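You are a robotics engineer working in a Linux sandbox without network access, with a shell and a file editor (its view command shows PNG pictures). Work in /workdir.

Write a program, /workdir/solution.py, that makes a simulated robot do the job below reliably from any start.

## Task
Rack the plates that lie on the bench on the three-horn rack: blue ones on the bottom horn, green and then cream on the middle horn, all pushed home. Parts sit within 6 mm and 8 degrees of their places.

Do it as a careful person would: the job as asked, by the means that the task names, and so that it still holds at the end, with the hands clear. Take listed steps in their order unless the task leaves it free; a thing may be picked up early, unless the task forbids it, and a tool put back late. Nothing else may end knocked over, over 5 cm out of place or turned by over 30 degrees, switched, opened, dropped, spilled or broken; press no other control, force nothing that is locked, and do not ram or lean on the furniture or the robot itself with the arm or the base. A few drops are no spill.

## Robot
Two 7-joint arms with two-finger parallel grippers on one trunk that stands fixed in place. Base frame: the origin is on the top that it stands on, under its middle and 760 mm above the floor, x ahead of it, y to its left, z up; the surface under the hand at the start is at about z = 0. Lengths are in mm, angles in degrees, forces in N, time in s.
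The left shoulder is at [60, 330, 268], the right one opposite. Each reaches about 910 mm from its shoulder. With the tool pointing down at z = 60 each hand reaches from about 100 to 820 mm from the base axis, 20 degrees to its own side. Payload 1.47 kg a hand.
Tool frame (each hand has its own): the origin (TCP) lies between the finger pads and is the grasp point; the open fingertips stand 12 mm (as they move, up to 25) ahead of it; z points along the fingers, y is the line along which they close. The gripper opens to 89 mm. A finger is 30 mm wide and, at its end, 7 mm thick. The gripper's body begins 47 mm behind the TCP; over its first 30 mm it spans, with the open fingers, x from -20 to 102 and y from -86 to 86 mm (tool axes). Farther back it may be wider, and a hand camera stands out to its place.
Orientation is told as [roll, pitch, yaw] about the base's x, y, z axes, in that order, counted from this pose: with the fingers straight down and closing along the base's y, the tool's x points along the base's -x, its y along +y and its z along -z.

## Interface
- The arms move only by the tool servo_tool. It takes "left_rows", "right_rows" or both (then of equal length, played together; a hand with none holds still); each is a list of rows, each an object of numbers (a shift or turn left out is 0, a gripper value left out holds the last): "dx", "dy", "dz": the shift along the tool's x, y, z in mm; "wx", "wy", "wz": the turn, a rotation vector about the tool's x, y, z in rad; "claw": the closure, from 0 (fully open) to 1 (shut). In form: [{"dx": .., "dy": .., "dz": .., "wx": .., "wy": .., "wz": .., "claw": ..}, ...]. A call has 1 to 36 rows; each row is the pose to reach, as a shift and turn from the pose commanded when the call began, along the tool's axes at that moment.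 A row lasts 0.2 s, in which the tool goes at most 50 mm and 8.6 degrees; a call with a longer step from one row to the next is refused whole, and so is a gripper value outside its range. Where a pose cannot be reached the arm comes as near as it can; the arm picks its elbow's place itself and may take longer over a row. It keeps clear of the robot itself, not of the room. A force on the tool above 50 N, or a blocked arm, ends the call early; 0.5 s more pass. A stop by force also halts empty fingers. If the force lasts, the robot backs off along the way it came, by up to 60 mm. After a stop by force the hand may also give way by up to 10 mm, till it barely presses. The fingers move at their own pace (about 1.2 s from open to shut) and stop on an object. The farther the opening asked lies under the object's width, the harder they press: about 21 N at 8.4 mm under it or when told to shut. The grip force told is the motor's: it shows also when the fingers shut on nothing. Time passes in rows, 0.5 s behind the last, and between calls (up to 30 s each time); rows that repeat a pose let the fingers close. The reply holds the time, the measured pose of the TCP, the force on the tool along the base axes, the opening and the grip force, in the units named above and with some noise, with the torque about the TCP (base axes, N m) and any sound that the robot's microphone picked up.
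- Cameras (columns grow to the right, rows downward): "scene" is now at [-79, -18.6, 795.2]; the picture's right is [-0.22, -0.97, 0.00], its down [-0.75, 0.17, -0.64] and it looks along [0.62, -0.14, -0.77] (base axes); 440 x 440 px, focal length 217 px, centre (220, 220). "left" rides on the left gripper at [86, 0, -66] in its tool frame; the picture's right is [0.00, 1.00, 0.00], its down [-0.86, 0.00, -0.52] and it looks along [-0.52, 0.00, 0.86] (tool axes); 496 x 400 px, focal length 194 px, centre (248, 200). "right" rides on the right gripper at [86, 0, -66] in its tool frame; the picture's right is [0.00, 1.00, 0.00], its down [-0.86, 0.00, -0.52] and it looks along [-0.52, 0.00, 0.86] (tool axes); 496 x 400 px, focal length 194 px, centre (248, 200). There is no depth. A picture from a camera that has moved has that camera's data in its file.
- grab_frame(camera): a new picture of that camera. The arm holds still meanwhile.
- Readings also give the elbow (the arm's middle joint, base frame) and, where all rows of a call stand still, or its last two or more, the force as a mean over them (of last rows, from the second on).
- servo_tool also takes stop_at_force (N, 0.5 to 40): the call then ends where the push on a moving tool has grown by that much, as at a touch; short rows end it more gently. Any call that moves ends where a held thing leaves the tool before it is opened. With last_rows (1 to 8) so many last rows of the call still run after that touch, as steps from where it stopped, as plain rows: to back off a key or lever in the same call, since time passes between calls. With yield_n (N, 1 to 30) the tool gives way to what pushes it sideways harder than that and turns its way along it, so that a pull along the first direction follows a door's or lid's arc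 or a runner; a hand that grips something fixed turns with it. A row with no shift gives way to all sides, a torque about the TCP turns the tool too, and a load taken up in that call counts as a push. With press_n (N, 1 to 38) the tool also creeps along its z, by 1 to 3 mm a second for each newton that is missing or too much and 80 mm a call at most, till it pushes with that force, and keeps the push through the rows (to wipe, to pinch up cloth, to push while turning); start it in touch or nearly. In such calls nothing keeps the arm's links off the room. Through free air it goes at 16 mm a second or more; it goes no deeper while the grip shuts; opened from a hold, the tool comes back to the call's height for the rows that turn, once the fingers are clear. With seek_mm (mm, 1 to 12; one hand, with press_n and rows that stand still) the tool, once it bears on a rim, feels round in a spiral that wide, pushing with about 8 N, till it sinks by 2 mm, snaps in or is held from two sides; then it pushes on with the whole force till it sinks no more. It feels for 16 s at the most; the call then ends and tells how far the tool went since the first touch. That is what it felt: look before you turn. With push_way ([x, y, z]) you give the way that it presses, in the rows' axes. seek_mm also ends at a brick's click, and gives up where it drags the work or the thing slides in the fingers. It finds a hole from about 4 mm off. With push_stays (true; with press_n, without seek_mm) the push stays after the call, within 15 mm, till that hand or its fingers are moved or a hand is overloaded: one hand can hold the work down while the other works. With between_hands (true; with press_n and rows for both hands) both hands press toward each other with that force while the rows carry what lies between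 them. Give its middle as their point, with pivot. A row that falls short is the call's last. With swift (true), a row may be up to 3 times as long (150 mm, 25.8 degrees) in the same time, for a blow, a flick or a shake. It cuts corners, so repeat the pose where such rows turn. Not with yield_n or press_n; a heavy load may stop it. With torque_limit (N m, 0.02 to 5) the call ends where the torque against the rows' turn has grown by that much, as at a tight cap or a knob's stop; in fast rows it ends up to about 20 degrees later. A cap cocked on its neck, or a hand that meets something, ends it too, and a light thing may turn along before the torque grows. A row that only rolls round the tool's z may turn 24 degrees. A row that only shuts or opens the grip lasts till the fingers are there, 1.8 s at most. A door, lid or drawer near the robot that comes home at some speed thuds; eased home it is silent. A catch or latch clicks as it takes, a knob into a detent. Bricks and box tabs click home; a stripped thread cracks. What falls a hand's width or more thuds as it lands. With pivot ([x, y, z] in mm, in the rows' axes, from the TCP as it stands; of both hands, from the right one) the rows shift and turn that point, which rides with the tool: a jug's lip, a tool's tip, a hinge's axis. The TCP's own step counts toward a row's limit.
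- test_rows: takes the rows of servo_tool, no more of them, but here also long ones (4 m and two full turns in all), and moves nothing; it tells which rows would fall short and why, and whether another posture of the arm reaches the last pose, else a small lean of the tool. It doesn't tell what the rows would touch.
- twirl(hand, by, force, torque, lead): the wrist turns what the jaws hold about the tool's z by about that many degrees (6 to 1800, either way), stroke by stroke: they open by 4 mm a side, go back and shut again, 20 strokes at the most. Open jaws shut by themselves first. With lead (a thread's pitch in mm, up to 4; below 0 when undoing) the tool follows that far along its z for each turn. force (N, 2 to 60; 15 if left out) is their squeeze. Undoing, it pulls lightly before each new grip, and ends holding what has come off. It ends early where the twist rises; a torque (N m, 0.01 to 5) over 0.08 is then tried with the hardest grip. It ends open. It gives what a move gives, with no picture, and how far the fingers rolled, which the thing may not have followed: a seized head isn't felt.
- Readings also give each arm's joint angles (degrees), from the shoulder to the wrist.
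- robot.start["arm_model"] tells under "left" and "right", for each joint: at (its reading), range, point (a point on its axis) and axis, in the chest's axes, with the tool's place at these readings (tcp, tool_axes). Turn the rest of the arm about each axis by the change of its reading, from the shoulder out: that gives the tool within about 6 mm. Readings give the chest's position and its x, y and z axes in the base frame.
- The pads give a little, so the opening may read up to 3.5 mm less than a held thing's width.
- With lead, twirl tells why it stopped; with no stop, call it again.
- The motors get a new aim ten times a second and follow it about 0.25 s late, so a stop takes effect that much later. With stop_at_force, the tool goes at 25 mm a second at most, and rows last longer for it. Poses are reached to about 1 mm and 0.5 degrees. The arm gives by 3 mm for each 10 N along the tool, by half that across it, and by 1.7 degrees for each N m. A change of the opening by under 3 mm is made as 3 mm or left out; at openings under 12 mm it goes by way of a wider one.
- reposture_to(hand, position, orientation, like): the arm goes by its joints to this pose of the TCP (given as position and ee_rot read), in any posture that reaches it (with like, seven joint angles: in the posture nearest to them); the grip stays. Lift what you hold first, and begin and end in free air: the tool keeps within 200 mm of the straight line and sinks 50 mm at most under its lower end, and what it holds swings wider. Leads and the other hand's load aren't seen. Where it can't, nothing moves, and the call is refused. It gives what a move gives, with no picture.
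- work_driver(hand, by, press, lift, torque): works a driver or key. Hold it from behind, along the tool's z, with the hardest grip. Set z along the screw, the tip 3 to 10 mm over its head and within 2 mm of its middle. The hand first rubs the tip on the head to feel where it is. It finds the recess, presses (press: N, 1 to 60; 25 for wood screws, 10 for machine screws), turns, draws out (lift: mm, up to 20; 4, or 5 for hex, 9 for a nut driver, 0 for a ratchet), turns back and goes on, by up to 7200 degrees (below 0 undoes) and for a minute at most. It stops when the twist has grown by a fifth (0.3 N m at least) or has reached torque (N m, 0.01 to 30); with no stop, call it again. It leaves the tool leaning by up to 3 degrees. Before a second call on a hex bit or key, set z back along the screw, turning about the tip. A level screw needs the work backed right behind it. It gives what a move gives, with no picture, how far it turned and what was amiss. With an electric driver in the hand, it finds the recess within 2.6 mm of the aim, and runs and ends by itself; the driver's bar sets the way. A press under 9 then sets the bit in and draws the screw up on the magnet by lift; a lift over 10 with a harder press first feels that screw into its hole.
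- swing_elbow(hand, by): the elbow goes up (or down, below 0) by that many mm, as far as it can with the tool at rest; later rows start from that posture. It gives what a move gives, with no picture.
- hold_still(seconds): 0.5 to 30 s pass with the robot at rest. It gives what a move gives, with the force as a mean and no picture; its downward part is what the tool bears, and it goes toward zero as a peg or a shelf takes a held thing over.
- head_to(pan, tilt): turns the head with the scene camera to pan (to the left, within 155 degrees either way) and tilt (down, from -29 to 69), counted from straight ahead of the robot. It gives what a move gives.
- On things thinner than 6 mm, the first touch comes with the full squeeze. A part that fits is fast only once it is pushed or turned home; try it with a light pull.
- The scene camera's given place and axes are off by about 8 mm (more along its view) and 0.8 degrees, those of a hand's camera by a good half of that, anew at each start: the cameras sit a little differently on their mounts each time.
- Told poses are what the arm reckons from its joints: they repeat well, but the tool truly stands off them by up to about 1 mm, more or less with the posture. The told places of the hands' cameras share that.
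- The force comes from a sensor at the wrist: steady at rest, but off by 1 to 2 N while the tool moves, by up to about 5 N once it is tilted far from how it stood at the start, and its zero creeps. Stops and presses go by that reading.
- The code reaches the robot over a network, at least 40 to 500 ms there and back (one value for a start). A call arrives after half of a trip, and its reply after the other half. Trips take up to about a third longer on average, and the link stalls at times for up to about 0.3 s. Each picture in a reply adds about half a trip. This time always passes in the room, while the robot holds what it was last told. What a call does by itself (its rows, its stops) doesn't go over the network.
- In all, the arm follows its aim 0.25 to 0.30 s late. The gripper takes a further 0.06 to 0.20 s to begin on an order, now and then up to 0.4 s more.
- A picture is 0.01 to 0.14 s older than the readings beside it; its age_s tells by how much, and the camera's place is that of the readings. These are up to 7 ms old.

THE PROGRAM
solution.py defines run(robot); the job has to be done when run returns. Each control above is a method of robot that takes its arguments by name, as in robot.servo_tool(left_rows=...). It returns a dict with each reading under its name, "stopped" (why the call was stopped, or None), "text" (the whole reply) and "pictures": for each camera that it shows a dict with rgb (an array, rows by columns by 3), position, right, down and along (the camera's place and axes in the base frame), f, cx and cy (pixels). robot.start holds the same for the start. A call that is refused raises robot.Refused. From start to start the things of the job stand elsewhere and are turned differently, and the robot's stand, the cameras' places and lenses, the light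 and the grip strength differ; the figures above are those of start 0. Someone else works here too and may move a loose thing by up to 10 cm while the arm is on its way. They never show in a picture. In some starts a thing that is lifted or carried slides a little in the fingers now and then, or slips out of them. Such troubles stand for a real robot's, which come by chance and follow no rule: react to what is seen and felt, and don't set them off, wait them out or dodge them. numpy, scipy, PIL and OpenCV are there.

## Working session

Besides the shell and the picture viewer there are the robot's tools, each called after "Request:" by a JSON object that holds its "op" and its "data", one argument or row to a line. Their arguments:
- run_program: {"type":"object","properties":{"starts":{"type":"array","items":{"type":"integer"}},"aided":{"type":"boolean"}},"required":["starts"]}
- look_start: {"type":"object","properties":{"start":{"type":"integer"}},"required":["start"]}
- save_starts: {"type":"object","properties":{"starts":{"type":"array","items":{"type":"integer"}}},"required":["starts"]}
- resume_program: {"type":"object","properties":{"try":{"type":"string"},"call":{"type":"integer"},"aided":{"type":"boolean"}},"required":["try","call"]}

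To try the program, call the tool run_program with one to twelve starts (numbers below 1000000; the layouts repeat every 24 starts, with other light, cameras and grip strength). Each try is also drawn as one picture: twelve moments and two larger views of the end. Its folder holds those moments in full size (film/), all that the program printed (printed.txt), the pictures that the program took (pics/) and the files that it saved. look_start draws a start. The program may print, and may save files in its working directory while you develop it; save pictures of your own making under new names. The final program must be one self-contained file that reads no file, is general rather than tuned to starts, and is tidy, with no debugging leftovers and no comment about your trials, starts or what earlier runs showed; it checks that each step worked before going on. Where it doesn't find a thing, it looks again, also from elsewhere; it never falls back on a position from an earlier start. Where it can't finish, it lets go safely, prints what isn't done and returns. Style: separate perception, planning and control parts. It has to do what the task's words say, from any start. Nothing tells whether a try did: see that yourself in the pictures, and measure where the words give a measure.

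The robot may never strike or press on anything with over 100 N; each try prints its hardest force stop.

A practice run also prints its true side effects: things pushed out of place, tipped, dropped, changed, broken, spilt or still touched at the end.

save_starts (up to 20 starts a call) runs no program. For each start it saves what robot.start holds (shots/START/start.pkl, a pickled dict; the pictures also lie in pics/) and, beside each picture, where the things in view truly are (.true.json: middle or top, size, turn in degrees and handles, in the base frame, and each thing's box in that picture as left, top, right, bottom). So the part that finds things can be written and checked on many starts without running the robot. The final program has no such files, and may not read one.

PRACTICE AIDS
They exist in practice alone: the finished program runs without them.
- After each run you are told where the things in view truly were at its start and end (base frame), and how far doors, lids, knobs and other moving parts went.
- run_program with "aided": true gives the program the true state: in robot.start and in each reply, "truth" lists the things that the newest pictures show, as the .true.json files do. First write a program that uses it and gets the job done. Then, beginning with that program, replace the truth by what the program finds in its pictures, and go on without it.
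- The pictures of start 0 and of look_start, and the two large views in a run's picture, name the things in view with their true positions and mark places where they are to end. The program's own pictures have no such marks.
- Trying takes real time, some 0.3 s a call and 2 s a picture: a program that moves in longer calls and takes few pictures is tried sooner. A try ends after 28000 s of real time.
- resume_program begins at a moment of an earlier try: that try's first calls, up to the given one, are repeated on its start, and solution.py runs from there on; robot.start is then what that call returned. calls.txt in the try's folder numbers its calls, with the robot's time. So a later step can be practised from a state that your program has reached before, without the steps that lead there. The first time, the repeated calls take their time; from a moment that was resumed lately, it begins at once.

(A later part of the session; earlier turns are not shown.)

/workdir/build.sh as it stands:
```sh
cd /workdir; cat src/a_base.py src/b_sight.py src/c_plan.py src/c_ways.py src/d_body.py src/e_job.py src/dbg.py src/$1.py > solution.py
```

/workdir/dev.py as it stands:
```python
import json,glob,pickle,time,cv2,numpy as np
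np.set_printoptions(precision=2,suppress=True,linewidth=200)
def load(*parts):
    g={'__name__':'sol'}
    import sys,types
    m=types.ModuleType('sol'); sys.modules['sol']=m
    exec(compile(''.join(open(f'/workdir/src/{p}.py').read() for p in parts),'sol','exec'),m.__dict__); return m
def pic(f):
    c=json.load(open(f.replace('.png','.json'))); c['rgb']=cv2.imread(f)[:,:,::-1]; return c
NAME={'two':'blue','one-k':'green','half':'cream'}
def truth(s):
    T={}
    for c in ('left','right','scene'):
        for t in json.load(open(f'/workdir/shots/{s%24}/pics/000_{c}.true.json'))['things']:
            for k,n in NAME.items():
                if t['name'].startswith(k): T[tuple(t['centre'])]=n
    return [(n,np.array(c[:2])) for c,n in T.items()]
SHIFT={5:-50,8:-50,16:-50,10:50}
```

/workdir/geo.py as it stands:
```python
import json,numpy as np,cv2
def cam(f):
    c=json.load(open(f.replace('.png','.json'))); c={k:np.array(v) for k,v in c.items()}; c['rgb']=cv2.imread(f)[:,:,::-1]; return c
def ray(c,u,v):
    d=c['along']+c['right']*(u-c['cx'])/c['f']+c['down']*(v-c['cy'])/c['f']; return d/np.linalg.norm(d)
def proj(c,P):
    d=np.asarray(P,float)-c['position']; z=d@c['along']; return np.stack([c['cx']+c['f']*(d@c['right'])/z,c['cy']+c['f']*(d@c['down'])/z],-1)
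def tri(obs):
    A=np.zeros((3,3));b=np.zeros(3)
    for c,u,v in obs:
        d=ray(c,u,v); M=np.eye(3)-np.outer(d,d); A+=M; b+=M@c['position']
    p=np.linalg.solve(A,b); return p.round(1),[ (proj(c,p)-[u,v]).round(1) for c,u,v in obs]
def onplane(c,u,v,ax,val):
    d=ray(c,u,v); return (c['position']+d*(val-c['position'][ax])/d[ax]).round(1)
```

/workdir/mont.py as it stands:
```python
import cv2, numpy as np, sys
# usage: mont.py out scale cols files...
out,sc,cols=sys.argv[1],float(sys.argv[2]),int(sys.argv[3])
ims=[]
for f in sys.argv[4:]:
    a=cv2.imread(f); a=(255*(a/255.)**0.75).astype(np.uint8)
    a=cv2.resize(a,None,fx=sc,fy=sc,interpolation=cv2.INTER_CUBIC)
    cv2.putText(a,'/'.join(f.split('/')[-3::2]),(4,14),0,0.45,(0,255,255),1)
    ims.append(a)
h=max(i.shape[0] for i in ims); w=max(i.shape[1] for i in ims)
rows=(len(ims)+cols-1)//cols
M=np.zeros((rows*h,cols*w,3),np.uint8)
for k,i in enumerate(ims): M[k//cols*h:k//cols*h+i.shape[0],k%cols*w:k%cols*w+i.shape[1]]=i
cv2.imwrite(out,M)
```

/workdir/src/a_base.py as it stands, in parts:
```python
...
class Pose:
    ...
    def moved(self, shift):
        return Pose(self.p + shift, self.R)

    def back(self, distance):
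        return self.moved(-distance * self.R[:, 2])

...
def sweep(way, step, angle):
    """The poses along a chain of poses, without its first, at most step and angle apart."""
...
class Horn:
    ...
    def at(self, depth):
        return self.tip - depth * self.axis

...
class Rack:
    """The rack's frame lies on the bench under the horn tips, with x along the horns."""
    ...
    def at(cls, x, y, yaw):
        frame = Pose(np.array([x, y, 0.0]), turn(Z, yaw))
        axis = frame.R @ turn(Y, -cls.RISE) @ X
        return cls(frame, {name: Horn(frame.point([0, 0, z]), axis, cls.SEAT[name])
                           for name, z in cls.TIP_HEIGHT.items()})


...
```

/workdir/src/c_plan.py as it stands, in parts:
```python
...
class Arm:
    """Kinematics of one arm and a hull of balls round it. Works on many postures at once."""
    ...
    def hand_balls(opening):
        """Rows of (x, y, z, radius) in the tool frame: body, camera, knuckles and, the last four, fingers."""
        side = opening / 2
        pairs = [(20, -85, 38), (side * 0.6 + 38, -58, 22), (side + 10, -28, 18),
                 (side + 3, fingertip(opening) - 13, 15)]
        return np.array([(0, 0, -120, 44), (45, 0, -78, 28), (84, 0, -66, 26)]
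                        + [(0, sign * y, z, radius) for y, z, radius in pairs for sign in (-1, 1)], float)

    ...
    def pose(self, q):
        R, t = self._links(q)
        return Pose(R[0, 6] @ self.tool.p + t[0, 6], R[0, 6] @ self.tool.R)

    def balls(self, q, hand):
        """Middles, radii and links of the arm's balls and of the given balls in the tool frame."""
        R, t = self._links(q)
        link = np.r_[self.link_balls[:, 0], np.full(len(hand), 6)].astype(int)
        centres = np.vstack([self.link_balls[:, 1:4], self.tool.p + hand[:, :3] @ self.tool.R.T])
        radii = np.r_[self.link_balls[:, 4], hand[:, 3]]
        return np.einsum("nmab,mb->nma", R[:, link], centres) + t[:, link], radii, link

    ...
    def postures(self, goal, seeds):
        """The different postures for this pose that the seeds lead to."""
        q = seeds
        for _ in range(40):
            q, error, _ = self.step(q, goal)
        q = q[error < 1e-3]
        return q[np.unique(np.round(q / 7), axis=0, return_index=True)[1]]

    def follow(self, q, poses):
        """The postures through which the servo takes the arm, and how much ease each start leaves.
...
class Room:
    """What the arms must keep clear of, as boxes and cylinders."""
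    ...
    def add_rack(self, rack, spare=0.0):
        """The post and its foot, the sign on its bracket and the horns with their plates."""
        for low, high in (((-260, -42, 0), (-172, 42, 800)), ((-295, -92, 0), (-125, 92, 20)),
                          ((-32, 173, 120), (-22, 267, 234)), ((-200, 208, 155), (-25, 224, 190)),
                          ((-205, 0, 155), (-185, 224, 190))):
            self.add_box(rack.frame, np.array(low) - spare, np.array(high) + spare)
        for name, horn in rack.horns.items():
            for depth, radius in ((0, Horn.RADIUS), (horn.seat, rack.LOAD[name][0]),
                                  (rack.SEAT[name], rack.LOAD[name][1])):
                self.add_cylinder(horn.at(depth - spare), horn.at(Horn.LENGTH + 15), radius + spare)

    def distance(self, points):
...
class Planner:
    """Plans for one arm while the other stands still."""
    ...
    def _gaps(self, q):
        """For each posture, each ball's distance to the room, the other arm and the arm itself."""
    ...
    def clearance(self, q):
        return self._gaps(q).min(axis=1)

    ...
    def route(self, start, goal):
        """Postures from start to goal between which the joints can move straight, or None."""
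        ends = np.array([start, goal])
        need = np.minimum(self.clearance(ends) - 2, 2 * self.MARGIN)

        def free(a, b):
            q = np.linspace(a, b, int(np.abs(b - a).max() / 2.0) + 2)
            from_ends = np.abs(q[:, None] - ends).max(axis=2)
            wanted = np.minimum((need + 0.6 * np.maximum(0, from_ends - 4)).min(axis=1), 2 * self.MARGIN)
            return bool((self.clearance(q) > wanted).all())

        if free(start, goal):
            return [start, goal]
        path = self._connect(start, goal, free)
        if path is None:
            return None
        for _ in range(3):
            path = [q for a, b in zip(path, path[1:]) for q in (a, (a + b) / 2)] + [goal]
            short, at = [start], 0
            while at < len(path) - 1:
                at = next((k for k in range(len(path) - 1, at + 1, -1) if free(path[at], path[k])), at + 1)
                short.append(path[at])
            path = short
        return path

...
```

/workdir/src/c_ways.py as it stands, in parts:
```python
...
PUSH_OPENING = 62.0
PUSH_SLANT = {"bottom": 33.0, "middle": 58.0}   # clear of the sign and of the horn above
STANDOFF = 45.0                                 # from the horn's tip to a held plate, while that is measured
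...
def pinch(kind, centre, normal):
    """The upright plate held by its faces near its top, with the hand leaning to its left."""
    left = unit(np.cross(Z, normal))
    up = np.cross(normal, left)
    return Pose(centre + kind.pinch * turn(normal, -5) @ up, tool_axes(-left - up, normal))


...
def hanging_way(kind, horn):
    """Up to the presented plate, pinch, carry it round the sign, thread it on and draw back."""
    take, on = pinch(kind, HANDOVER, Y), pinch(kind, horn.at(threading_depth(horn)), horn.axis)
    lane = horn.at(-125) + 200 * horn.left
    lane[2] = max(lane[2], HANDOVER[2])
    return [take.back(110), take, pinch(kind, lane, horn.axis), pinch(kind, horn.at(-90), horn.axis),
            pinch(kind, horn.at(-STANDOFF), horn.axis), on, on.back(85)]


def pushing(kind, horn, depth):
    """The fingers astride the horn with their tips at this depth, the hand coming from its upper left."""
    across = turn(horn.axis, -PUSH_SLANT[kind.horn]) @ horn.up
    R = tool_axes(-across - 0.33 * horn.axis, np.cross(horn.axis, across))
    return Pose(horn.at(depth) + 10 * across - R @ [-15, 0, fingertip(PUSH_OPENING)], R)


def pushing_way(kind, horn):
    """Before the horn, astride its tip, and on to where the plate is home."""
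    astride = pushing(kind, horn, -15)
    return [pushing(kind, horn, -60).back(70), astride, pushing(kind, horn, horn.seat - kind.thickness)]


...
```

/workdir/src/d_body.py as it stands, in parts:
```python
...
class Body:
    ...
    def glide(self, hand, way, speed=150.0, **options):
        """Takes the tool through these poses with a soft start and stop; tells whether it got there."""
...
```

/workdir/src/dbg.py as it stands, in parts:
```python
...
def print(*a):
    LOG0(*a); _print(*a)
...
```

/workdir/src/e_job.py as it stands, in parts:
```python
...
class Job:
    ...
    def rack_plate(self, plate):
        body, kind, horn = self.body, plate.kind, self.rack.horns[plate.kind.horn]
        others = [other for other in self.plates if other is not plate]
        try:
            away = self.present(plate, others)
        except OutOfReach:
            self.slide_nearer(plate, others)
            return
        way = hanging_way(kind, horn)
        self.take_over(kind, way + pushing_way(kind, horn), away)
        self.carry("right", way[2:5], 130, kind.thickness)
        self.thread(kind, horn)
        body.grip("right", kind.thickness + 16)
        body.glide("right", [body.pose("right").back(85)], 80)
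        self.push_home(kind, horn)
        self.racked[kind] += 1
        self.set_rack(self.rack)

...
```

```bash
cd /workdir && python3 - <<'E'
from dev import *
import geo
m=load('a_base','b_sight','c_plan','c_ways')
for s in (2,7,20,10):
    st=pickle.load(open(f'shots/{s}/start.pkl','rb')); A=m.Arm(st,'right'); c,r,l=A.balls(np.array(st['right_joint angles']),A.hand_balls(89))
    room=m.Room(); room.add_rack(m.Rack.at(376+SHIFT.get(s,0),-600,0))
    print(s,[(i,c[0,i].round().tolist(),round(room.distance(c[0,i])-r[i])) for i in range(21) if room.distance(c[0,i])-r[i]<15])
c,r,l=A.balls(np.array([-18,18,0,94,-40,92,-57.]),A.hand_balls(89)); print(c[0,7:11])
f=sorted(glob.glob('runs/012_start0/pics/*scene.png')); print(f)
c=geo.cam(f[2]); print(c['position'])
for u,v in ((893,115),(948,109),(971,112),(966,124)): print(geo.onplane(c,(u-704)/1.6,v/1.6,1,-562))
E
python3 mont.py /tmp/m.png 1.5 2 runs/012_start0/pics/00[24]_scene.png; python3 mont.py /tmp/m2.png 0.8 3 $(ls runs/012_start0/pics/*right.png | tail -n +2 | head -12)
```

```text
2 [(8, [62.0, -551.0, 521.0], 3), (9, [83.0, -540.0, 569.0], -21)]
7 [(8, [62.0, -552.0, 519.0], 2), (9, [84.0, -541.0, 567.0], -22)]
20 [(13, [78.0, -662.0, 588.0], -5), (14, [103.0, -700.0, 601.0], 11), (17, [210.0, -748.0, 637.0], 15)]
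10 [(9, [113.0, -526.0, 584.0], 3)]
[[ 169.69 -447.79  530.27]
 [ 215.74 -464.83  552.21]
 [ 263.95 -475.2   574.16]
 [ 277.84 -432.4   574.15]]
['runs/012_start0/pics/000_scene.png', 'runs/012_start0/pics/002_scene.png', 'runs/012_start0/pics/004_scene.png']
[-135.9  -89.9  811.6]
[ 210.2 -562.   757.1]
[ 129.2 -562.   765.3]
[  98.5 -562.   763. ]
[ 107.5 -562.   750.3]
```

View /tmp/m2.png

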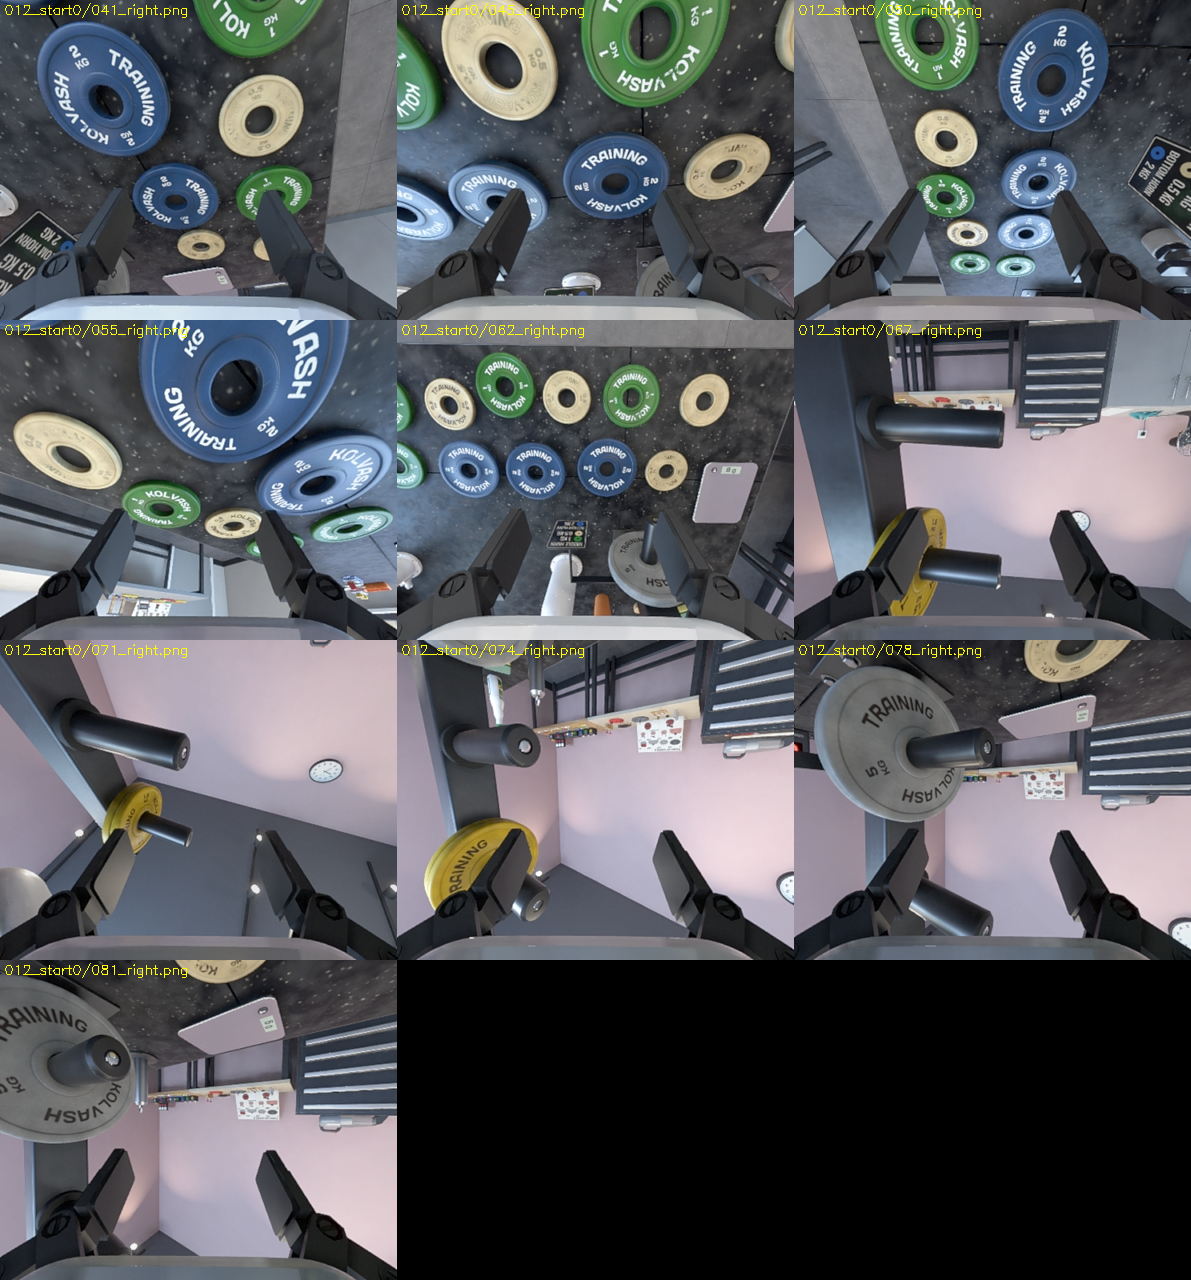

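```bash
cd /workdir && python3 - <<'E'
s=open('src/c_plan.py').read()
s=s.replace("((-260, -42, 0), (-172, 42, 800))","((-248, -39, 0), (-170, 39, 775))")
old=s[s.index("        need = np.minimum(self.clearance(ends)"):s.index("        if free(start, goal):")]
new='''        at_ends = self._gaps(ends) - 2

        def free(a, b):
            """No ball comes nearer to anything than it is at the ends, and farther from these it has room to spare."""
            q = np.linspace(a, b, int(np.abs(b - a).max() / 2.0) + 2)
            from_ends = np.abs(q[:, None] - ends).max(axis=2)[..., None]
            wanted = (at_ends + 0.4 * np.maximum(0, from_ends - 5)).min(axis=1)
            return bool((self._gaps(q) > np.minimum(wanted, 2 * self.MARGIN)).all())

'''
s=s.replace(old,new)
open('src/c_plan.py','w').write(s)
E
cat > t3.py <<'E'
from dev import *
m=load('a_base','b_sight','c_plan','c_ways')
Q=lambda q:np.round(q).astype(int).tolist()
st=pickle.load(open('shots/0/start.pkl','rb')); A={h:m.Arm(st,h) for h in('left','right')}
ql=np.array([25, 25, -1, 131, 112, 81, -67.])
for x in (326,376,426):
  rack=m.Rack.at(x,-600,0); room=m.Room(); room.add_rack(rack); P=m.Planner(A['right'],room,A['left'],ql,50,np.random.default_rng(0),-10)
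  for k in (m.BLUE,m.GREEN):
    h=rack.horns[k.horn]; way=m.hanging_way(k,h)+m.pushing_way(k,h)
    line=f'{x} {k.name}'
    for j in (0,1,2,5,6,9):
        seeds=np.array([0,0,0,110,0,60,-60])+P.rng.uniform(-1,1,(200,7))*[90,40,70,30,60,40,60]
        q=A['right'].postures(way[j],seeds); q=q[(np.abs(q[:,2])<100)&(q[:,3]>60)&(np.abs(q[:,4])<100)]; g=P._gaps(q)[:,:21]; i=g.min(1).argmax(); ok=g.min(1)>20
        line+=f'\n   w{j} best {g[i].min():.0f}({g[i].argmin()}) {Q(q[i])} ok q1 {Q(np.percentile(q[ok,0],[0,100])) if ok.any() else None} q5 {Q(np.percentile(q[ok,4],[0,100])) if ok.any() else None}'
    if x==376 or k is m.BLUE: print(line)
E
python3 t3.py
```

```text
326 blue
   w0 best 90(18) [28, -44, 22, 143, -23, 48, -121] ok q1 [-22, 55] q5 [-43, 44]
   w1 best 99(7) [25, -27, 16, 146, -42, 32, -108] ok q1 [-23, 66] q5 [-62, 36]
   w2 best 89(0) [-4, -15, 17, 130, -41, 78, -63] ok q1 [-63, 53] q5 [-51, -8]
   w5 best 40(5) [-63, -49, 30, 168, -24, 28, -106] ok q1 [-67, 22] q5 [-81, -17]
   w6 best 87(15) [-4, -54, -6, 159, -52, 72, -81] ok q1 [-48, 39] q5 [-69, -17]
   w9 best 37(0) [-78, -45, 46, 164, -7, 42, -29] ok q1 [-98, -15] q5 [-53, 38]
376 blue
   w0 best 90(18) [38, -41, 15, 143, -32, 52, -114] ok q1 [-22, 64] q5 [-47, 44]
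   w1 best 130(0) [20, -28, 20, 146, -39, 30, -110] ok q1 [-23, 74] q5 [-65, 36]
   w2 best 96(9) [-23, -6, 34, 120, -42, 77, -63] ok q1 [-79, 87] q5 [-55, -1]
   w5 best 41(16) [-74, -43, 45, 160, -17, 27, -105] ok q1 [-81, 34] q5 [-82, 3]
   w6 best 93(16) [-25, -41, 10, 154, -43, 59, -84] ok q1 [-59, 46] q5 [-72, -10]
   w9 best 37(0) [-90, -44, 61, 156, 3, 43, -31] ok q1 [-101, -10] q5 [-50, 32]
376 green
   w0 best 91(18) [35, -42, 17, 145, -30, 49, -114] ok q1 [-22, 65] q5 [-49, 45]
   w1 best 130(7) [21, -26, 19, 147, -43, 29, -106] ok q1 [-24, 78] q5 [-68, 39]
   w2 best 101(0) [-19, -7, 32, 96, -41, 96, -79] ok q1 [-108, 92] q5 [-56, 34]
   w5 best 40(20) [-66, -44, 27, 129, -15, 59, -125] ok q1 [-74, 13] q5 [-57, -7]
   w6 best 69(20) [10, -36, -9, 114, -51, 97, -94] ok q1 [-70, 46] q5 [-65, -7]
   w9 best 63(20) [-4, -42, -4, 141, -59, 97, 7] ok q1 [-107, 46] q5 [-73, 26]
426 blue
   w0 best 90(18) [38, -41, 15, 143, -32, 52, -114] ok q1 [-22, 80] q5 [-55, 44]
   w1 best 149(20) [20, -28, 20, 146, -39, 30, -110] ok q1 [-23, 81] q5 [-68, 36]
   w2 best 121(9) [73, 9, -65, 110, -39, 75, -67] ok q1 [-95, 86] q5 [-60, 15]
   w5 best 51(5) [-91, -47, 65, 152, 6, 27, -118] ok q1 [-94, 50] q5 [-84, 20]
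   w6 best 99(16) [-48, -35, 32, 147, -32, 50, -90] ok q1 [-68, 53] q5 [-73, -9]
   w9 best 56(16) [-105, -56, 77, 146, 25, 49, -45] ok q1 [-105, -6] q5 [-47, 25]
```

```bash
cd /workdir && cat > t3.py <<'E'
from dev import *
m=load('a_base','b_sight','c_plan','c_ways')
Q=lambda q:np.round(q).astype(int).tolist()
st=pickle.load(open('shots/0/start.pkl','rb')); A={h:m.Arm(st,h) for h in('left','right')}
ql=np.array([25, 25, -1, 131, 112, 81, -67.])
for x,k in ((376,m.BLUE),(326,m.BLUE),(326,m.GREEN)):
    rack=m.Rack.at(x,-600,0); room=m.Room(); room.add_rack(rack); P=m.Planner(A['right'],room,A['left'],ql,50,np.random.default_rng(0),-10)
    h=rack.horns[k.horn]; way=m.hanging_way(k,h)+m.pushing_way(k,h)
    seeds=np.array([0,0,0,110,0,60,-100])+P.rng.uniform(-1,1,(200,7))*[90,40,70,30,60,40,60]
    q=A['right'].postures(way[0],seeds); q=q[(np.abs(q[:,2])<100)&(q[:,3]>60)&(np.abs(q[:,4])<100)&(q[:,1]<0)]
    for q1 in (10,25,35,45,60):
        qq=q[np.abs(q[:,0]-q1).argmin()][None]; line=f'{x} {k.name} {q1}:'
        for a,b in zip(way,way[1:]):
            tr,ease=A['right'].follow(qq,m.sweep([a,b],35,9)); qq=tr[:,-1]; g=P._gaps(tr[0])[:,:21].min(0); line+=f' {qq[0,0]:.0f}/{g.min():.0f}({g.argmin()})/e{ease[0]:.0f}'
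        print(line)
E
python3 t3.py
```

```text
376 blue 10: -3/91(17)/e33 -73/50(0)/e33 -91/37(0)/e35 -81/40(0)/e36 -69/37(16)/e21 -54/41(5)/e22 -117/31(0)/e28 -114/31(0)/e48 -90/31(0)/e25
376 blue 25: 12/105(17)/e34 -31/90(0)/e34 -44/40(9)/e47 -44/60(9)/e38 -44/34(16)/e24 -33/57(16)/e24 -55/-10(9)/e30 -61/-5(9)/e47 -62/21(16)/e26
376 blue 35: 24/109(18)/e35 -7/88(9)/e35 -21/30(9)/e47 -22/47(9)/e39 -24/36(16)/e25 -17/57(16)/e26 -29/5(9)/e31 -34/2(9)/e52 -37/21(16)/e27
376 blue 45: 37/88(7)/e36 11/81(8)/e36 -4/24(9)/e48 -5/40(9)/e39 -8/38(16)/e26 -3/58(15)/e26 -11/13(9)/e32 -15/3(9)/e52 -19/19(9)/e28
376 blue 60: 54/42(7)/e37 31/62(7)/e37 17/16(9)/e48 15/32(9)/e40 10/40(16)/e27 13/47(15)/e27 8/21(9)/e33 4/4(9)/e52 -1/15(9)/e29
326 blue 10: -3/89(0)/e33 -59/47(11)/e32 -78/37(0)/e35 -71/40(0)/e27 -62/41(16)/e13 -48/32(5)/e14 -104/21(0)/e20 -103/22(0)/e39 -84/25(0)/e16
326 blue 25: 12/96(0)/e34 -29/74(0)/e34 -42/62(9)/e37 -42/63(20)/e29 -41/34(16)/e16 -30/58(16)/e16 -63/38(9)/e22 -66/43(9)/e41 -62/24(16)/e18
326 blue 35: 24/88(7)/e35 -7/87(0)/e35 -22/40(9)/e38 -23/59(9)/e30 -25/34(16)/e17 -17/57(16)/e18 -36/25(9)/e23 -40/22(9)/e42 -43/21(16)/e19
326 blue 45: 37/54(7)/e36 10/74(8)/e36 -4/26(9)/e39 -6/45(9)/e31 -11/36(16)/e18 -5/57(16)/e19 -17/20(9)/e24 -22/12(9)/e42 -27/21(16)/e20
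326 blue 60: 54/17(7)/e37 30/45(7)/e37 16/11(9)/e39 13/21(9)/e32 5/37(16)/e19 9/55(15)/e20 2/14(9)/e25 -3/1(9)/e42 -10/18(15)/e21
326 green 10: -7/87(0)/e31 -61/47(11)/e33 -64/48(0)/e50 -61/49(0)/e56 -57/40(20)/e46 -55/46(20)/e48 -103/4(5)/e55 -98/23(0)/e53 -83/-34(6)/e28
326 green 25: 11/95(0)/e33 -25/76(0)/e34 -31/68(15)/e55 -31/55(16)/e58 -30/34(16)/e48 -29/46(20)/e51 -74/40(0)/e35 -66/43(0)/e43 -53/26(5)/e30
326 green 35: 22/89(7)/e34 -7/87(0)/e35 -15/61(15)/e60 -15/48(15)/e59 -16/29(16)/e49 -15/46(20)/e52 -42/64(0)/e47 -44/63(0)/e52 -37/63(20)/e32
326 green 45: 37/52(7)/e35 12/74(7)/e36 3/55(15)/e65 2/37(15)/e60 0/24(16)/e50 1/46(20)/e53 -18/69(9)/e59 -21/70(9)/e57 -20/63(20)/e33
326 green 60: 52/21(7)/e36 28/44(7)/e37 20/31(9)/e65 18/26(15)/e61 15/21(16)/e51 15/46(20)/e54 0/58(9)/e60 -3/52(9)/e58 -5/63(20)/e34
```

```bash
cd /workdir && python3 - <<'E'
s=open('src/c_ways.py').read()
s=s.replace("pinch(kind, horn.at(-STANDOFF), horn.axis), on, on.back(85)]","pinch(kind, horn.at(-STANDOFF), horn.axis), on, on.back(80), on.back(80).moved(70 * horn.axis)]")
s=s.replace('''    astride = pushing(kind, horn, -15)
    return [pushing(kind, horn, -60).back(70), astride, pushing(kind, horn, horn.seat - kind.thickness)]''','''    return [pushing(kind, horn, depth) for depth in (-65, 5, horn.seat - kind.thickness)]''')
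s=s.replace('"bottom": 33.0','"bottom": 38.0')
open('src/c_ways.py','w').write(s)
s=open('src/e_job.py').read()
s=s.replace('''body.glide("right", [body.pose("right").back(85)], 80)''','''free = body.pose("right").back(80)
        body.glide("right", [free, free.moved(70 * horn.axis)], 100)''')
open('src/e_job.py','w').write(s)
E
python3 t3.py | head -10
```

```text
376 blue 10: -3/91(17)/e33 -73/50(0)/e33 -91/37(0)/e35 -81/40(0)/e36 -69/37(16)/e21 -54/42(5)/e22 -64/54(5)/e31 -122/31(0)/e38 -108/31(0)/e43 -88/32(0)/e23
376 blue 25: 12/105(17)/e34 -31/90(0)/e34 -44/40(9)/e47 -44/60(9)/e38 -44/34(16)/e24 -34/56(16)/e24 -38/83(0)/e32 -51/-22(9)/e40 -56/-6(9)/e46 -56/33(16)/e25
376 blue 35: 24/109(18)/e35 -7/88(9)/e35 -21/30(9)/e47 -22/47(9)/e39 -24/36(16)/e25 -17/56(16)/e25 -18/83(15)/e34 -27/-5(9)/e41 -29/1(9)/e46 -32/33(9)/e26
376 blue 45: 37/88(7)/e36 11/81(8)/e36 -4/24(9)/e48 -5/40(9)/e39 -8/38(16)/e26 -3/57(16)/e26 -2/73(15)/e34 -9/6(9)/e42 -11/5(9)/e47 -14/27(9)/e27
376 blue 60: 54/42(7)/e37 31/62(7)/e37 17/16(9)/e48 15/32(9)/e40 10/40(16)/e27 13/47(15)/e27 16/55(9)/e35 9/18(9)/e42 9/9(9)/e47 4/21(9)/e28
326 blue 10: -3/89(0)/e33 -59/47(11)/e32 -78/37(0)/e35 -71/40(0)/e27 -62/41(16)/e13 -48/32(5)/e14 -56/41(5)/e23 -112/19(0)/e29 -97/21(0)/e33 -81/19(5)/e14
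326 blue 25: 12/96(0)/e34 -29/74(0)/e34 -42/62(9)/e37 -42/63(20)/e29 -41/34(16)/e16 -30/56(16)/e16 -34/70(0)/e24 -59/4(9)/e31 -61/31(9)/e36 -57/35(16)/e16
326 blue 35: 24/88(7)/e35 -7/87(0)/e35 -22/40(9)/e38 -23/59(9)/e30 -25/34(16)/e17 -17/56(16)/e18 -18/80(0)/e26 -33/5(9)/e32 -35/17(9)/e37 -38/33(16)/e17
326 blue 45: 37/54(7)/e36 10/74(8)/e36 -4/26(9)/e39 -6/45(9)/e31 -11/36(16)/e18 -5/56(16)/e19 -4/77(15)/e27 -15/6(9)/e33 -17/10(9)/e37 -22/34(16)/e18
326 blue 60: 54/17(7)/e37 30/45(7)/e37 16/11(9)/e39 13/21(9)/e32 5/37(16)/e19 9/55(15)/e20 13/54(9)/e28 4/7(9)/e34 2/2(9)/e38 -5/26(9)/e19
```

```bash
cd /workdir && ls && wc -l src/* && cat build.sh && cat src/a_base.py src/b_sight.py
```

```text
build.sh
carve.py
colstat.py
dev.py
e1.py
e2.py
e3.py
e4.py
e5.py
geo.py
kin.py
lib0.py
mont.py
pics
runs
shots
solution.py
src
start0
t1.py
t2.py
t3.py
t4.py
  164 src/a_base.py
  166 src/b_sight.py
  270 src/c_plan.py
  165 src/c_ways.py
  120 src/d_body.py
   30 src/dbg.py
  179 src/e_job.py
   12 src/expgeo.py
    1 src/model0.py
   33 src/x_aided.py
   20 src/x_carve.py
 1160 total
cd /workdir; cat src/a_base.py src/b_sight.py src/c_plan.py src/c_ways.py src/d_body.py src/e_job.py src/dbg.py src/$1.py > solution.py
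"""Rack the weight plates: blue on the bottom horn, green and then cream on the middle horn.

A plate that lies flat is lifted with one finger in its hole and one on its rim. The left hand
stands it upright, the right hand takes it over by its faces, threads it on the horn and pushes
it home with a finger on either side of the horn. Lengths are in mm, forces in N.
"""
from dataclasses import dataclass

import cv2
import numpy as np
from scipy.ndimage import gaussian_filter1d, map_coordinates
from scipy.optimize import least_squares
from scipy.spatial.transform import Rotation

# ======================================================================================
# The parts and small geometry helpers
# ======================================================================================


@dataclass(frozen=True)
class Kind:
    """One size of plate."""
    name: str
    radius: float
    thickness: float
    horn: str
    pinch: float        # how far from its middle the faces are pinched
    tint: tuple         # weights of red, green and blue that set it off from the bench


BLUE = Kind("blue", 95.0, 19.0, "bottom", 74.0, (-0.9, 0.0, 1.0))
GREEN = Kind("green", 80.0, 15.0, "middle", 60.0, (-0.45, 1.0, -0.45))
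CREAM = Kind("cream", 67.5, 12.5, "middle", 54.0, (0.6, 0.2, -0.5))
KINDS = (BLUE, GREEN, CREAM)        # in racking order

HOLE_RADIUS = 25.5
RIM_EDGE = 3.5                      # radius of the rim's round edges
PAD_IN_HOLE = 20.9                  # from the hole's middle to a finger pad that lies against its wall
FULL_OPENING = 89.0
CAMERA = np.array([86.0, 0.0, -66.0])      # in the tool frame

X, Y, Z = np.eye(3)
TOOL_DOWN = np.diag([-1.0, 1.0, -1.0])


def unit(v):
    v = np.asarray(v, float)
    return v / np.linalg.norm(v, axis=-1, keepdims=True)


def turn(axis, degrees):
    return Rotation.from_rotvec(unit(axis) * np.radians(degrees)).as_matrix()


def level(degrees):
    """The level unit vector with this bearing."""
    return turn(Z, degrees) @ X


def tool_axes(z, y):
    """Tool orientation with the fingers along z, closing along y."""
    z = unit(z)
    y = unit(y - z * (y @ z))
    return np.column_stack([np.cross(y, z), y, z])


def fingertip(opening):
    """How far the fingertips stand ahead of the TCP."""
    return float(np.interp(opening, [0, 20, 40, 62, 75, 89], [25.0, 25.0, 23.8, 20.6, 17.2, 12.0]))


@dataclass(frozen=True)
class Pose:
    p: np.ndarray
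    R: np.ndarray

    def moved(self, shift):
        return Pose(self.p + shift, self.R)

    def back(self, distance):
        return self.moved(-distance * self.R[:, 2])

    def point(self, local):
        return self.p + self.R @ np.asarray(local, float)

    def towards(self, other, share):
        twist = Rotation.from_matrix(self.R.T @ other.R).as_rotvec()
        return Pose(self.p + share * (other.p - self.p), self.R @ Rotation.from_rotvec(share * twist).as_matrix())

    def angle_to(self, other):
        return np.degrees(Rotation.from_matrix(self.R.T @ other.R).magnitude())


def sweep(way, step, angle):
    """The poses along a chain of poses, without its first, at most step and angle apart."""
    poses = []
    for a, b in zip(way, way[1:]):
        count = max(1, int(np.ceil(max(np.linalg.norm(b.p - a.p) / step, a.angle_to(b) / angle))))
        poses += [a.towards(b, (k + 1) / count) for k in range(count)]
    return poses


@dataclass
class Plate:
    """A plate that lies on the bench; xy is its middle."""
    kind: Kind
    xy: np.ndarray

    @property
    def centre(self):
        return np.array([*self.xy, self.kind.thickness / 2])

    def is_near(self, other, distance):
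        return self.kind is other.kind and np.linalg.norm(self.xy - other.xy) < distance


@dataclass
class Horn:
    tip: np.ndarray
    axis: np.ndarray        # from the post to the tip
    seat: float             # how far behind the tip the next plate's back comes to rest

    RADIUS = 24.0
    LENGTH = 160.0

    def at(self, depth):
        return self.tip - depth * self.axis

    @property
    def left(self):
        return unit(np.cross(Z, self.axis))

    @property
    def up(self):
        return np.cross(self.axis, self.left)


@dataclass
class Rack:
    """The rack's frame lies on the bench under the horn tips, with x along the horns."""
    frame: Pose
    horns: dict

    TIP_HEIGHT = {"bottom": 155.0, "middle": 394.0, "top": 610.0}
    SEAT = {"bottom": 132.0, "middle": 158.0, "top": 121.0}
    LOAD = {"bottom": (95.0, 115.0), "middle": (80.0, 40.0), "top": (88.0, 88.0)}     # radii before and behind that
    RISE = 3.0

    @classmethod
    def at(cls, x, y, yaw):
        frame = Pose(np.array([x, y, 0.0]), turn(Z, yaw))
        axis = frame.R @ turn(Y, -cls.RISE) @ X
        return cls(frame, {name: Horn(frame.point([0, 0, z]), axis, cls.SEAT[name])
                           for name, z in cls.TIP_HEIGHT.items()})


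class Setback(Exception):
    """A step did not work out."""


class OutOfReach(Setback):
    """An arm has no way to do a step."""


# ======================================================================================
# Perception: plates, the rack and the cameras' mounts, from pictures
# ======================================================================================


class View:
    """A picture and where it was taken. mount is the camera's error: a shift and a turn in its own axes."""

    def __init__(self, picture, mount, on_hand=True):
        axes = np.column_stack([picture[key] for key in ("right", "down", "along")])
        self.told = Pose(np.array(picture["position"], float), Rotation.from_matrix(axes).as_matrix())
        self.mount, self.f = mount, picture["f"]
        self.middle = np.array([picture["cx"], picture["cy"]]) - 0.5
        self.rgb = np.asarray(picture["rgb"], np.float32)
        self.size = np.array(self.rgb.shape[1::-1])
        self.free_rows = self.middle[1] + 0.09 * self.f if on_hand else self.size[1]      # fingers show below

    def eye(self, mount=None):
        mount = self.mount if mount is None else mount
        return Pose(self.told.point(mount[:3]), self.told.R @ Rotation.from_rotvec(np.radians(mount[3:])).as_matrix())

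    def project(self, points, mount=None):
        eye = self.eye(mount)
        local = (points - eye.p) @ eye.R
        return self.middle + self.f * local[..., :2] / np.maximum(local[..., 2:], 1e-3)

    def shows(self, pixels, border=1.0):
        return ((pixels >= border) & (pixels <= [self.size[0] - 1 - border, self.free_rows - 1 - border])).all(axis=-1)

    def colours(self, pixels):
        where = np.moveaxis(pixels[..., ::-1], -1, 0)
        return np.stack([map_coordinates(self.rgb[..., c], where, order=1, mode="nearest") for c in range(3)], axis=-1)


@dataclass
class Trace:
    """Points on a thing's outline and the edges found for them in a view."""
    view: View
    points: np.ndarray
    edges: np.ndarray
    outward: np.ndarray
    share: float            # of the outline

    @classmethod
    def follow(cls, view, points, normals, reach, strength, least):
        """Takes the strongest edge within reach pixels of each point; strength rates changes of colour."""
        pixels = view.project(points)
        seen = view.shows(pixels, reach / 2)
        pixels, points = pixels[seen], points[seen]
        outward = unit(view.project(points + 0.1 * normals[seen]) - pixels)
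        steps = np.arange(-reach - 2, reach + 2.1, 0.5)
        colours = view.colours(pixels[:, None] + steps[:, None] * outward[:, None])
        profile = strength(2 * gaussian_filter1d(colours, 1.6, axis=1, order=1))[:, 3:-3]
        peak = np.clip(profile.argmax(axis=1), 1, profile.shape[1] - 2)
        before, top, after = (profile[np.arange(len(peak)), peak + k] for k in (-1, 0, 1))
        found = (top > least) & (top > np.maximum(before, after))
        offset = steps[3:-3][peak] + 0.25 * (after - before) / np.maximum(2 * top - before - after, 1e-6)
        edges = pixels + offset[:, None] * outward
        return cls(view, points[found], edges[found], outward[found], found.sum() / len(seen))

    def misses(self, shift=0.0, mount=None):
        """How far the edges lie outside the outline, in pixels, with the thing shifted so."""
        return np.einsum("na,na->n", self.edges - self.view.project(self.points + shift, mount), self.outward)


def robust_fit(misses, guess):
    return least_squares(misses, guess, loss="cauchy", f_scale=0.5, x_scale="jac", max_nfev=40).x


def plate_outline(kind, centre, normal, eye, count=90):
    """Points and outward normals along the silhouette of a plate, whose rim has round edges."""
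    first = unit(np.cross(normal, X if abs(normal[0]) < 0.9 else Y))
    angles = np.linspace(0, 2 * np.pi, count, endpoint=False)[:, None]
    radial = np.cos(angles) * first + np.sin(angles) * np.cross(normal, first)
    points, normals = [], []
    for face in (normal, -normal):
        core = centre + (kind.radius - RIM_EDGE) * radial + (kind.thickness / 2 - RIM_EDGE) * face
        up, out = (core - eye) @ face, np.einsum("na,na->n", core - eye, radial)
        across = unit(up[:, None] * radial - out[:, None] * face) * np.sign(up)[:, None]
        keep = across @ face >= 0
        points.append((core + RIM_EDGE * across)[keep])
        normals.append(across[keep])
    return np.vstack(points), np.vstack(normals)


def likeness(kind, colours, bench):
    """From 0 to 1: how much these colours look like that kind of plate beside a bench of this colour."""
    red, green, blue = np.moveaxis(np.log((colours + 8) / (bench + 8)), -1, 0)
    leafy = green - (red + blue) / 2
    tests = {"blue": [(blue - red - 0.28) / 0.16, (0.16 - leafy) / 0.1],
             "green": [(leafy - 0.2) / 0.12],
             "cream": [(red - blue - 0.17) / 0.12, (green - 0.5) / 0.3, (0.22 - leafy) / 0.08]}[kind.name]
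    return np.clip(0.5 + np.min(tests, axis=0), 0, 1)


def trace_plate(view, plate, reach):
    points, normals = plate_outline(plate.kind, plate.centre, Z, view.eye().p)
    return Trace.follow(view, points, normals, reach, lambda change: -change @ plate.kind.tint, 3.0)


def fit_plate(view, plate):
    """The plate where its outline fits the picture, or None where it does not."""
    for reach in (6, 4, 3):
        trace = trace_plate(view, plate, reach)
        if trace.share < 0.4:
            return None
        x, y, swell = robust_fit(lambda v: np.r_[trace.misses([*v[:2], 0]) - v[2], 2 * v[2]], np.zeros(3))
        plate = Plate(plate.kind, plate.xy + [x, y])
    fitting = trace.share * np.mean(np.abs(trace.misses([x, y, 0]) - swell) < 1.2)
    return plate if fitting > 0.38 else None


def find_plates(view):
    """The plates that lie flat on the bench in this view."""
    cell = 4.0
    x, y = np.meshgrid(np.arange(-100, 950, cell), np.arange(-1100, 700, cell), indexing="ij")
    pixels = view.project(np.stack([x, y, np.full_like(x, 15.0)], axis=-1))
    seen = view.shows(pixels)
    if seen.sum() < 1000:
        return []
    colours = view.colours(pixels)
    darker = colours[seen][colours[seen].sum(axis=1) < np.percentile(colours[seen].sum(axis=1), 60)]
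    bench = np.median(darker, axis=0)
    radii = cell * np.hypot(*np.mgrid[-30:31, -30:31])
    plates = []
    for kind in KINDS:
        like = likeness(kind, colours, bench) * seen

        def mean_over(inner, outer):
            kernel = ((radii >= inner) & (radii < outer)).astype(float)
            shown, alike = (cv2.filter2D(a, -1, kernel / kernel.sum(), borderType=cv2.BORDER_CONSTANT)
                            for a in (seen.astype(float), like))
            return alike / np.maximum(shown, 0.6)

        score = (mean_over(HOLE_RADIUS + 6, kind.radius - 3) - 0.8 * mean_over(kind.radius + 6, kind.radius + 20)
                 - 0.3 * mean_over(0, HOLE_RADIUS - 6))
        while score.max() > 0.35:
            at = np.unravel_index(score.argmax(), score.shape)
            score[np.hypot(x - x[at], y - y[at]) < 1.5 * kind.radius] = 0
            plates.append(fit_plate(view, Plate(kind, np.array([x[at], y[at]]))))
    return [plate for plate in plates if plate]


def calibrate(views):
    """The mount of a hand's camera that makes the plates agree between its views."""
    plates, sightings = [], []
    for view in views:
        for plate in find_plates(view):
            same = [k for k, known in enumerate(plates) if known.is_near(plate, 35)]
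            if not same:
                plates.append(plate)
            sightings.append((same[0] if same else len(plates) - 1, plate, view))
    if len(sightings) - len(plates) < 5:
        raise Setback("too few plates are in view to calibrate the camera")
    kinds = [KINDS.index(plate.kind) for plate in plates]
    traces = [(k, np.r_[plates[k].xy - plate.xy, 0], trace_plate(view, plate, 3)) for k, plate, view in sightings]

    def misses(v):
        mount, swell, shifts = v[:6], v[6:9], np.c_[v[9:].reshape(-1, 2), np.zeros(len(plates))]
        return np.concatenate([trace.misses(apart + shifts[k], mount) - swell[kinds[k]] for k, apart, trace in traces]
                              + [mount / 20, swell / 5])

    guess = np.r_[views[0].mount, np.zeros(3 + 2 * len(plates))]
    return robust_fit(misses, least_squares(misses, guess, loss="soft_l1", x_scale="jac", max_nfev=10).x)[:6]
```

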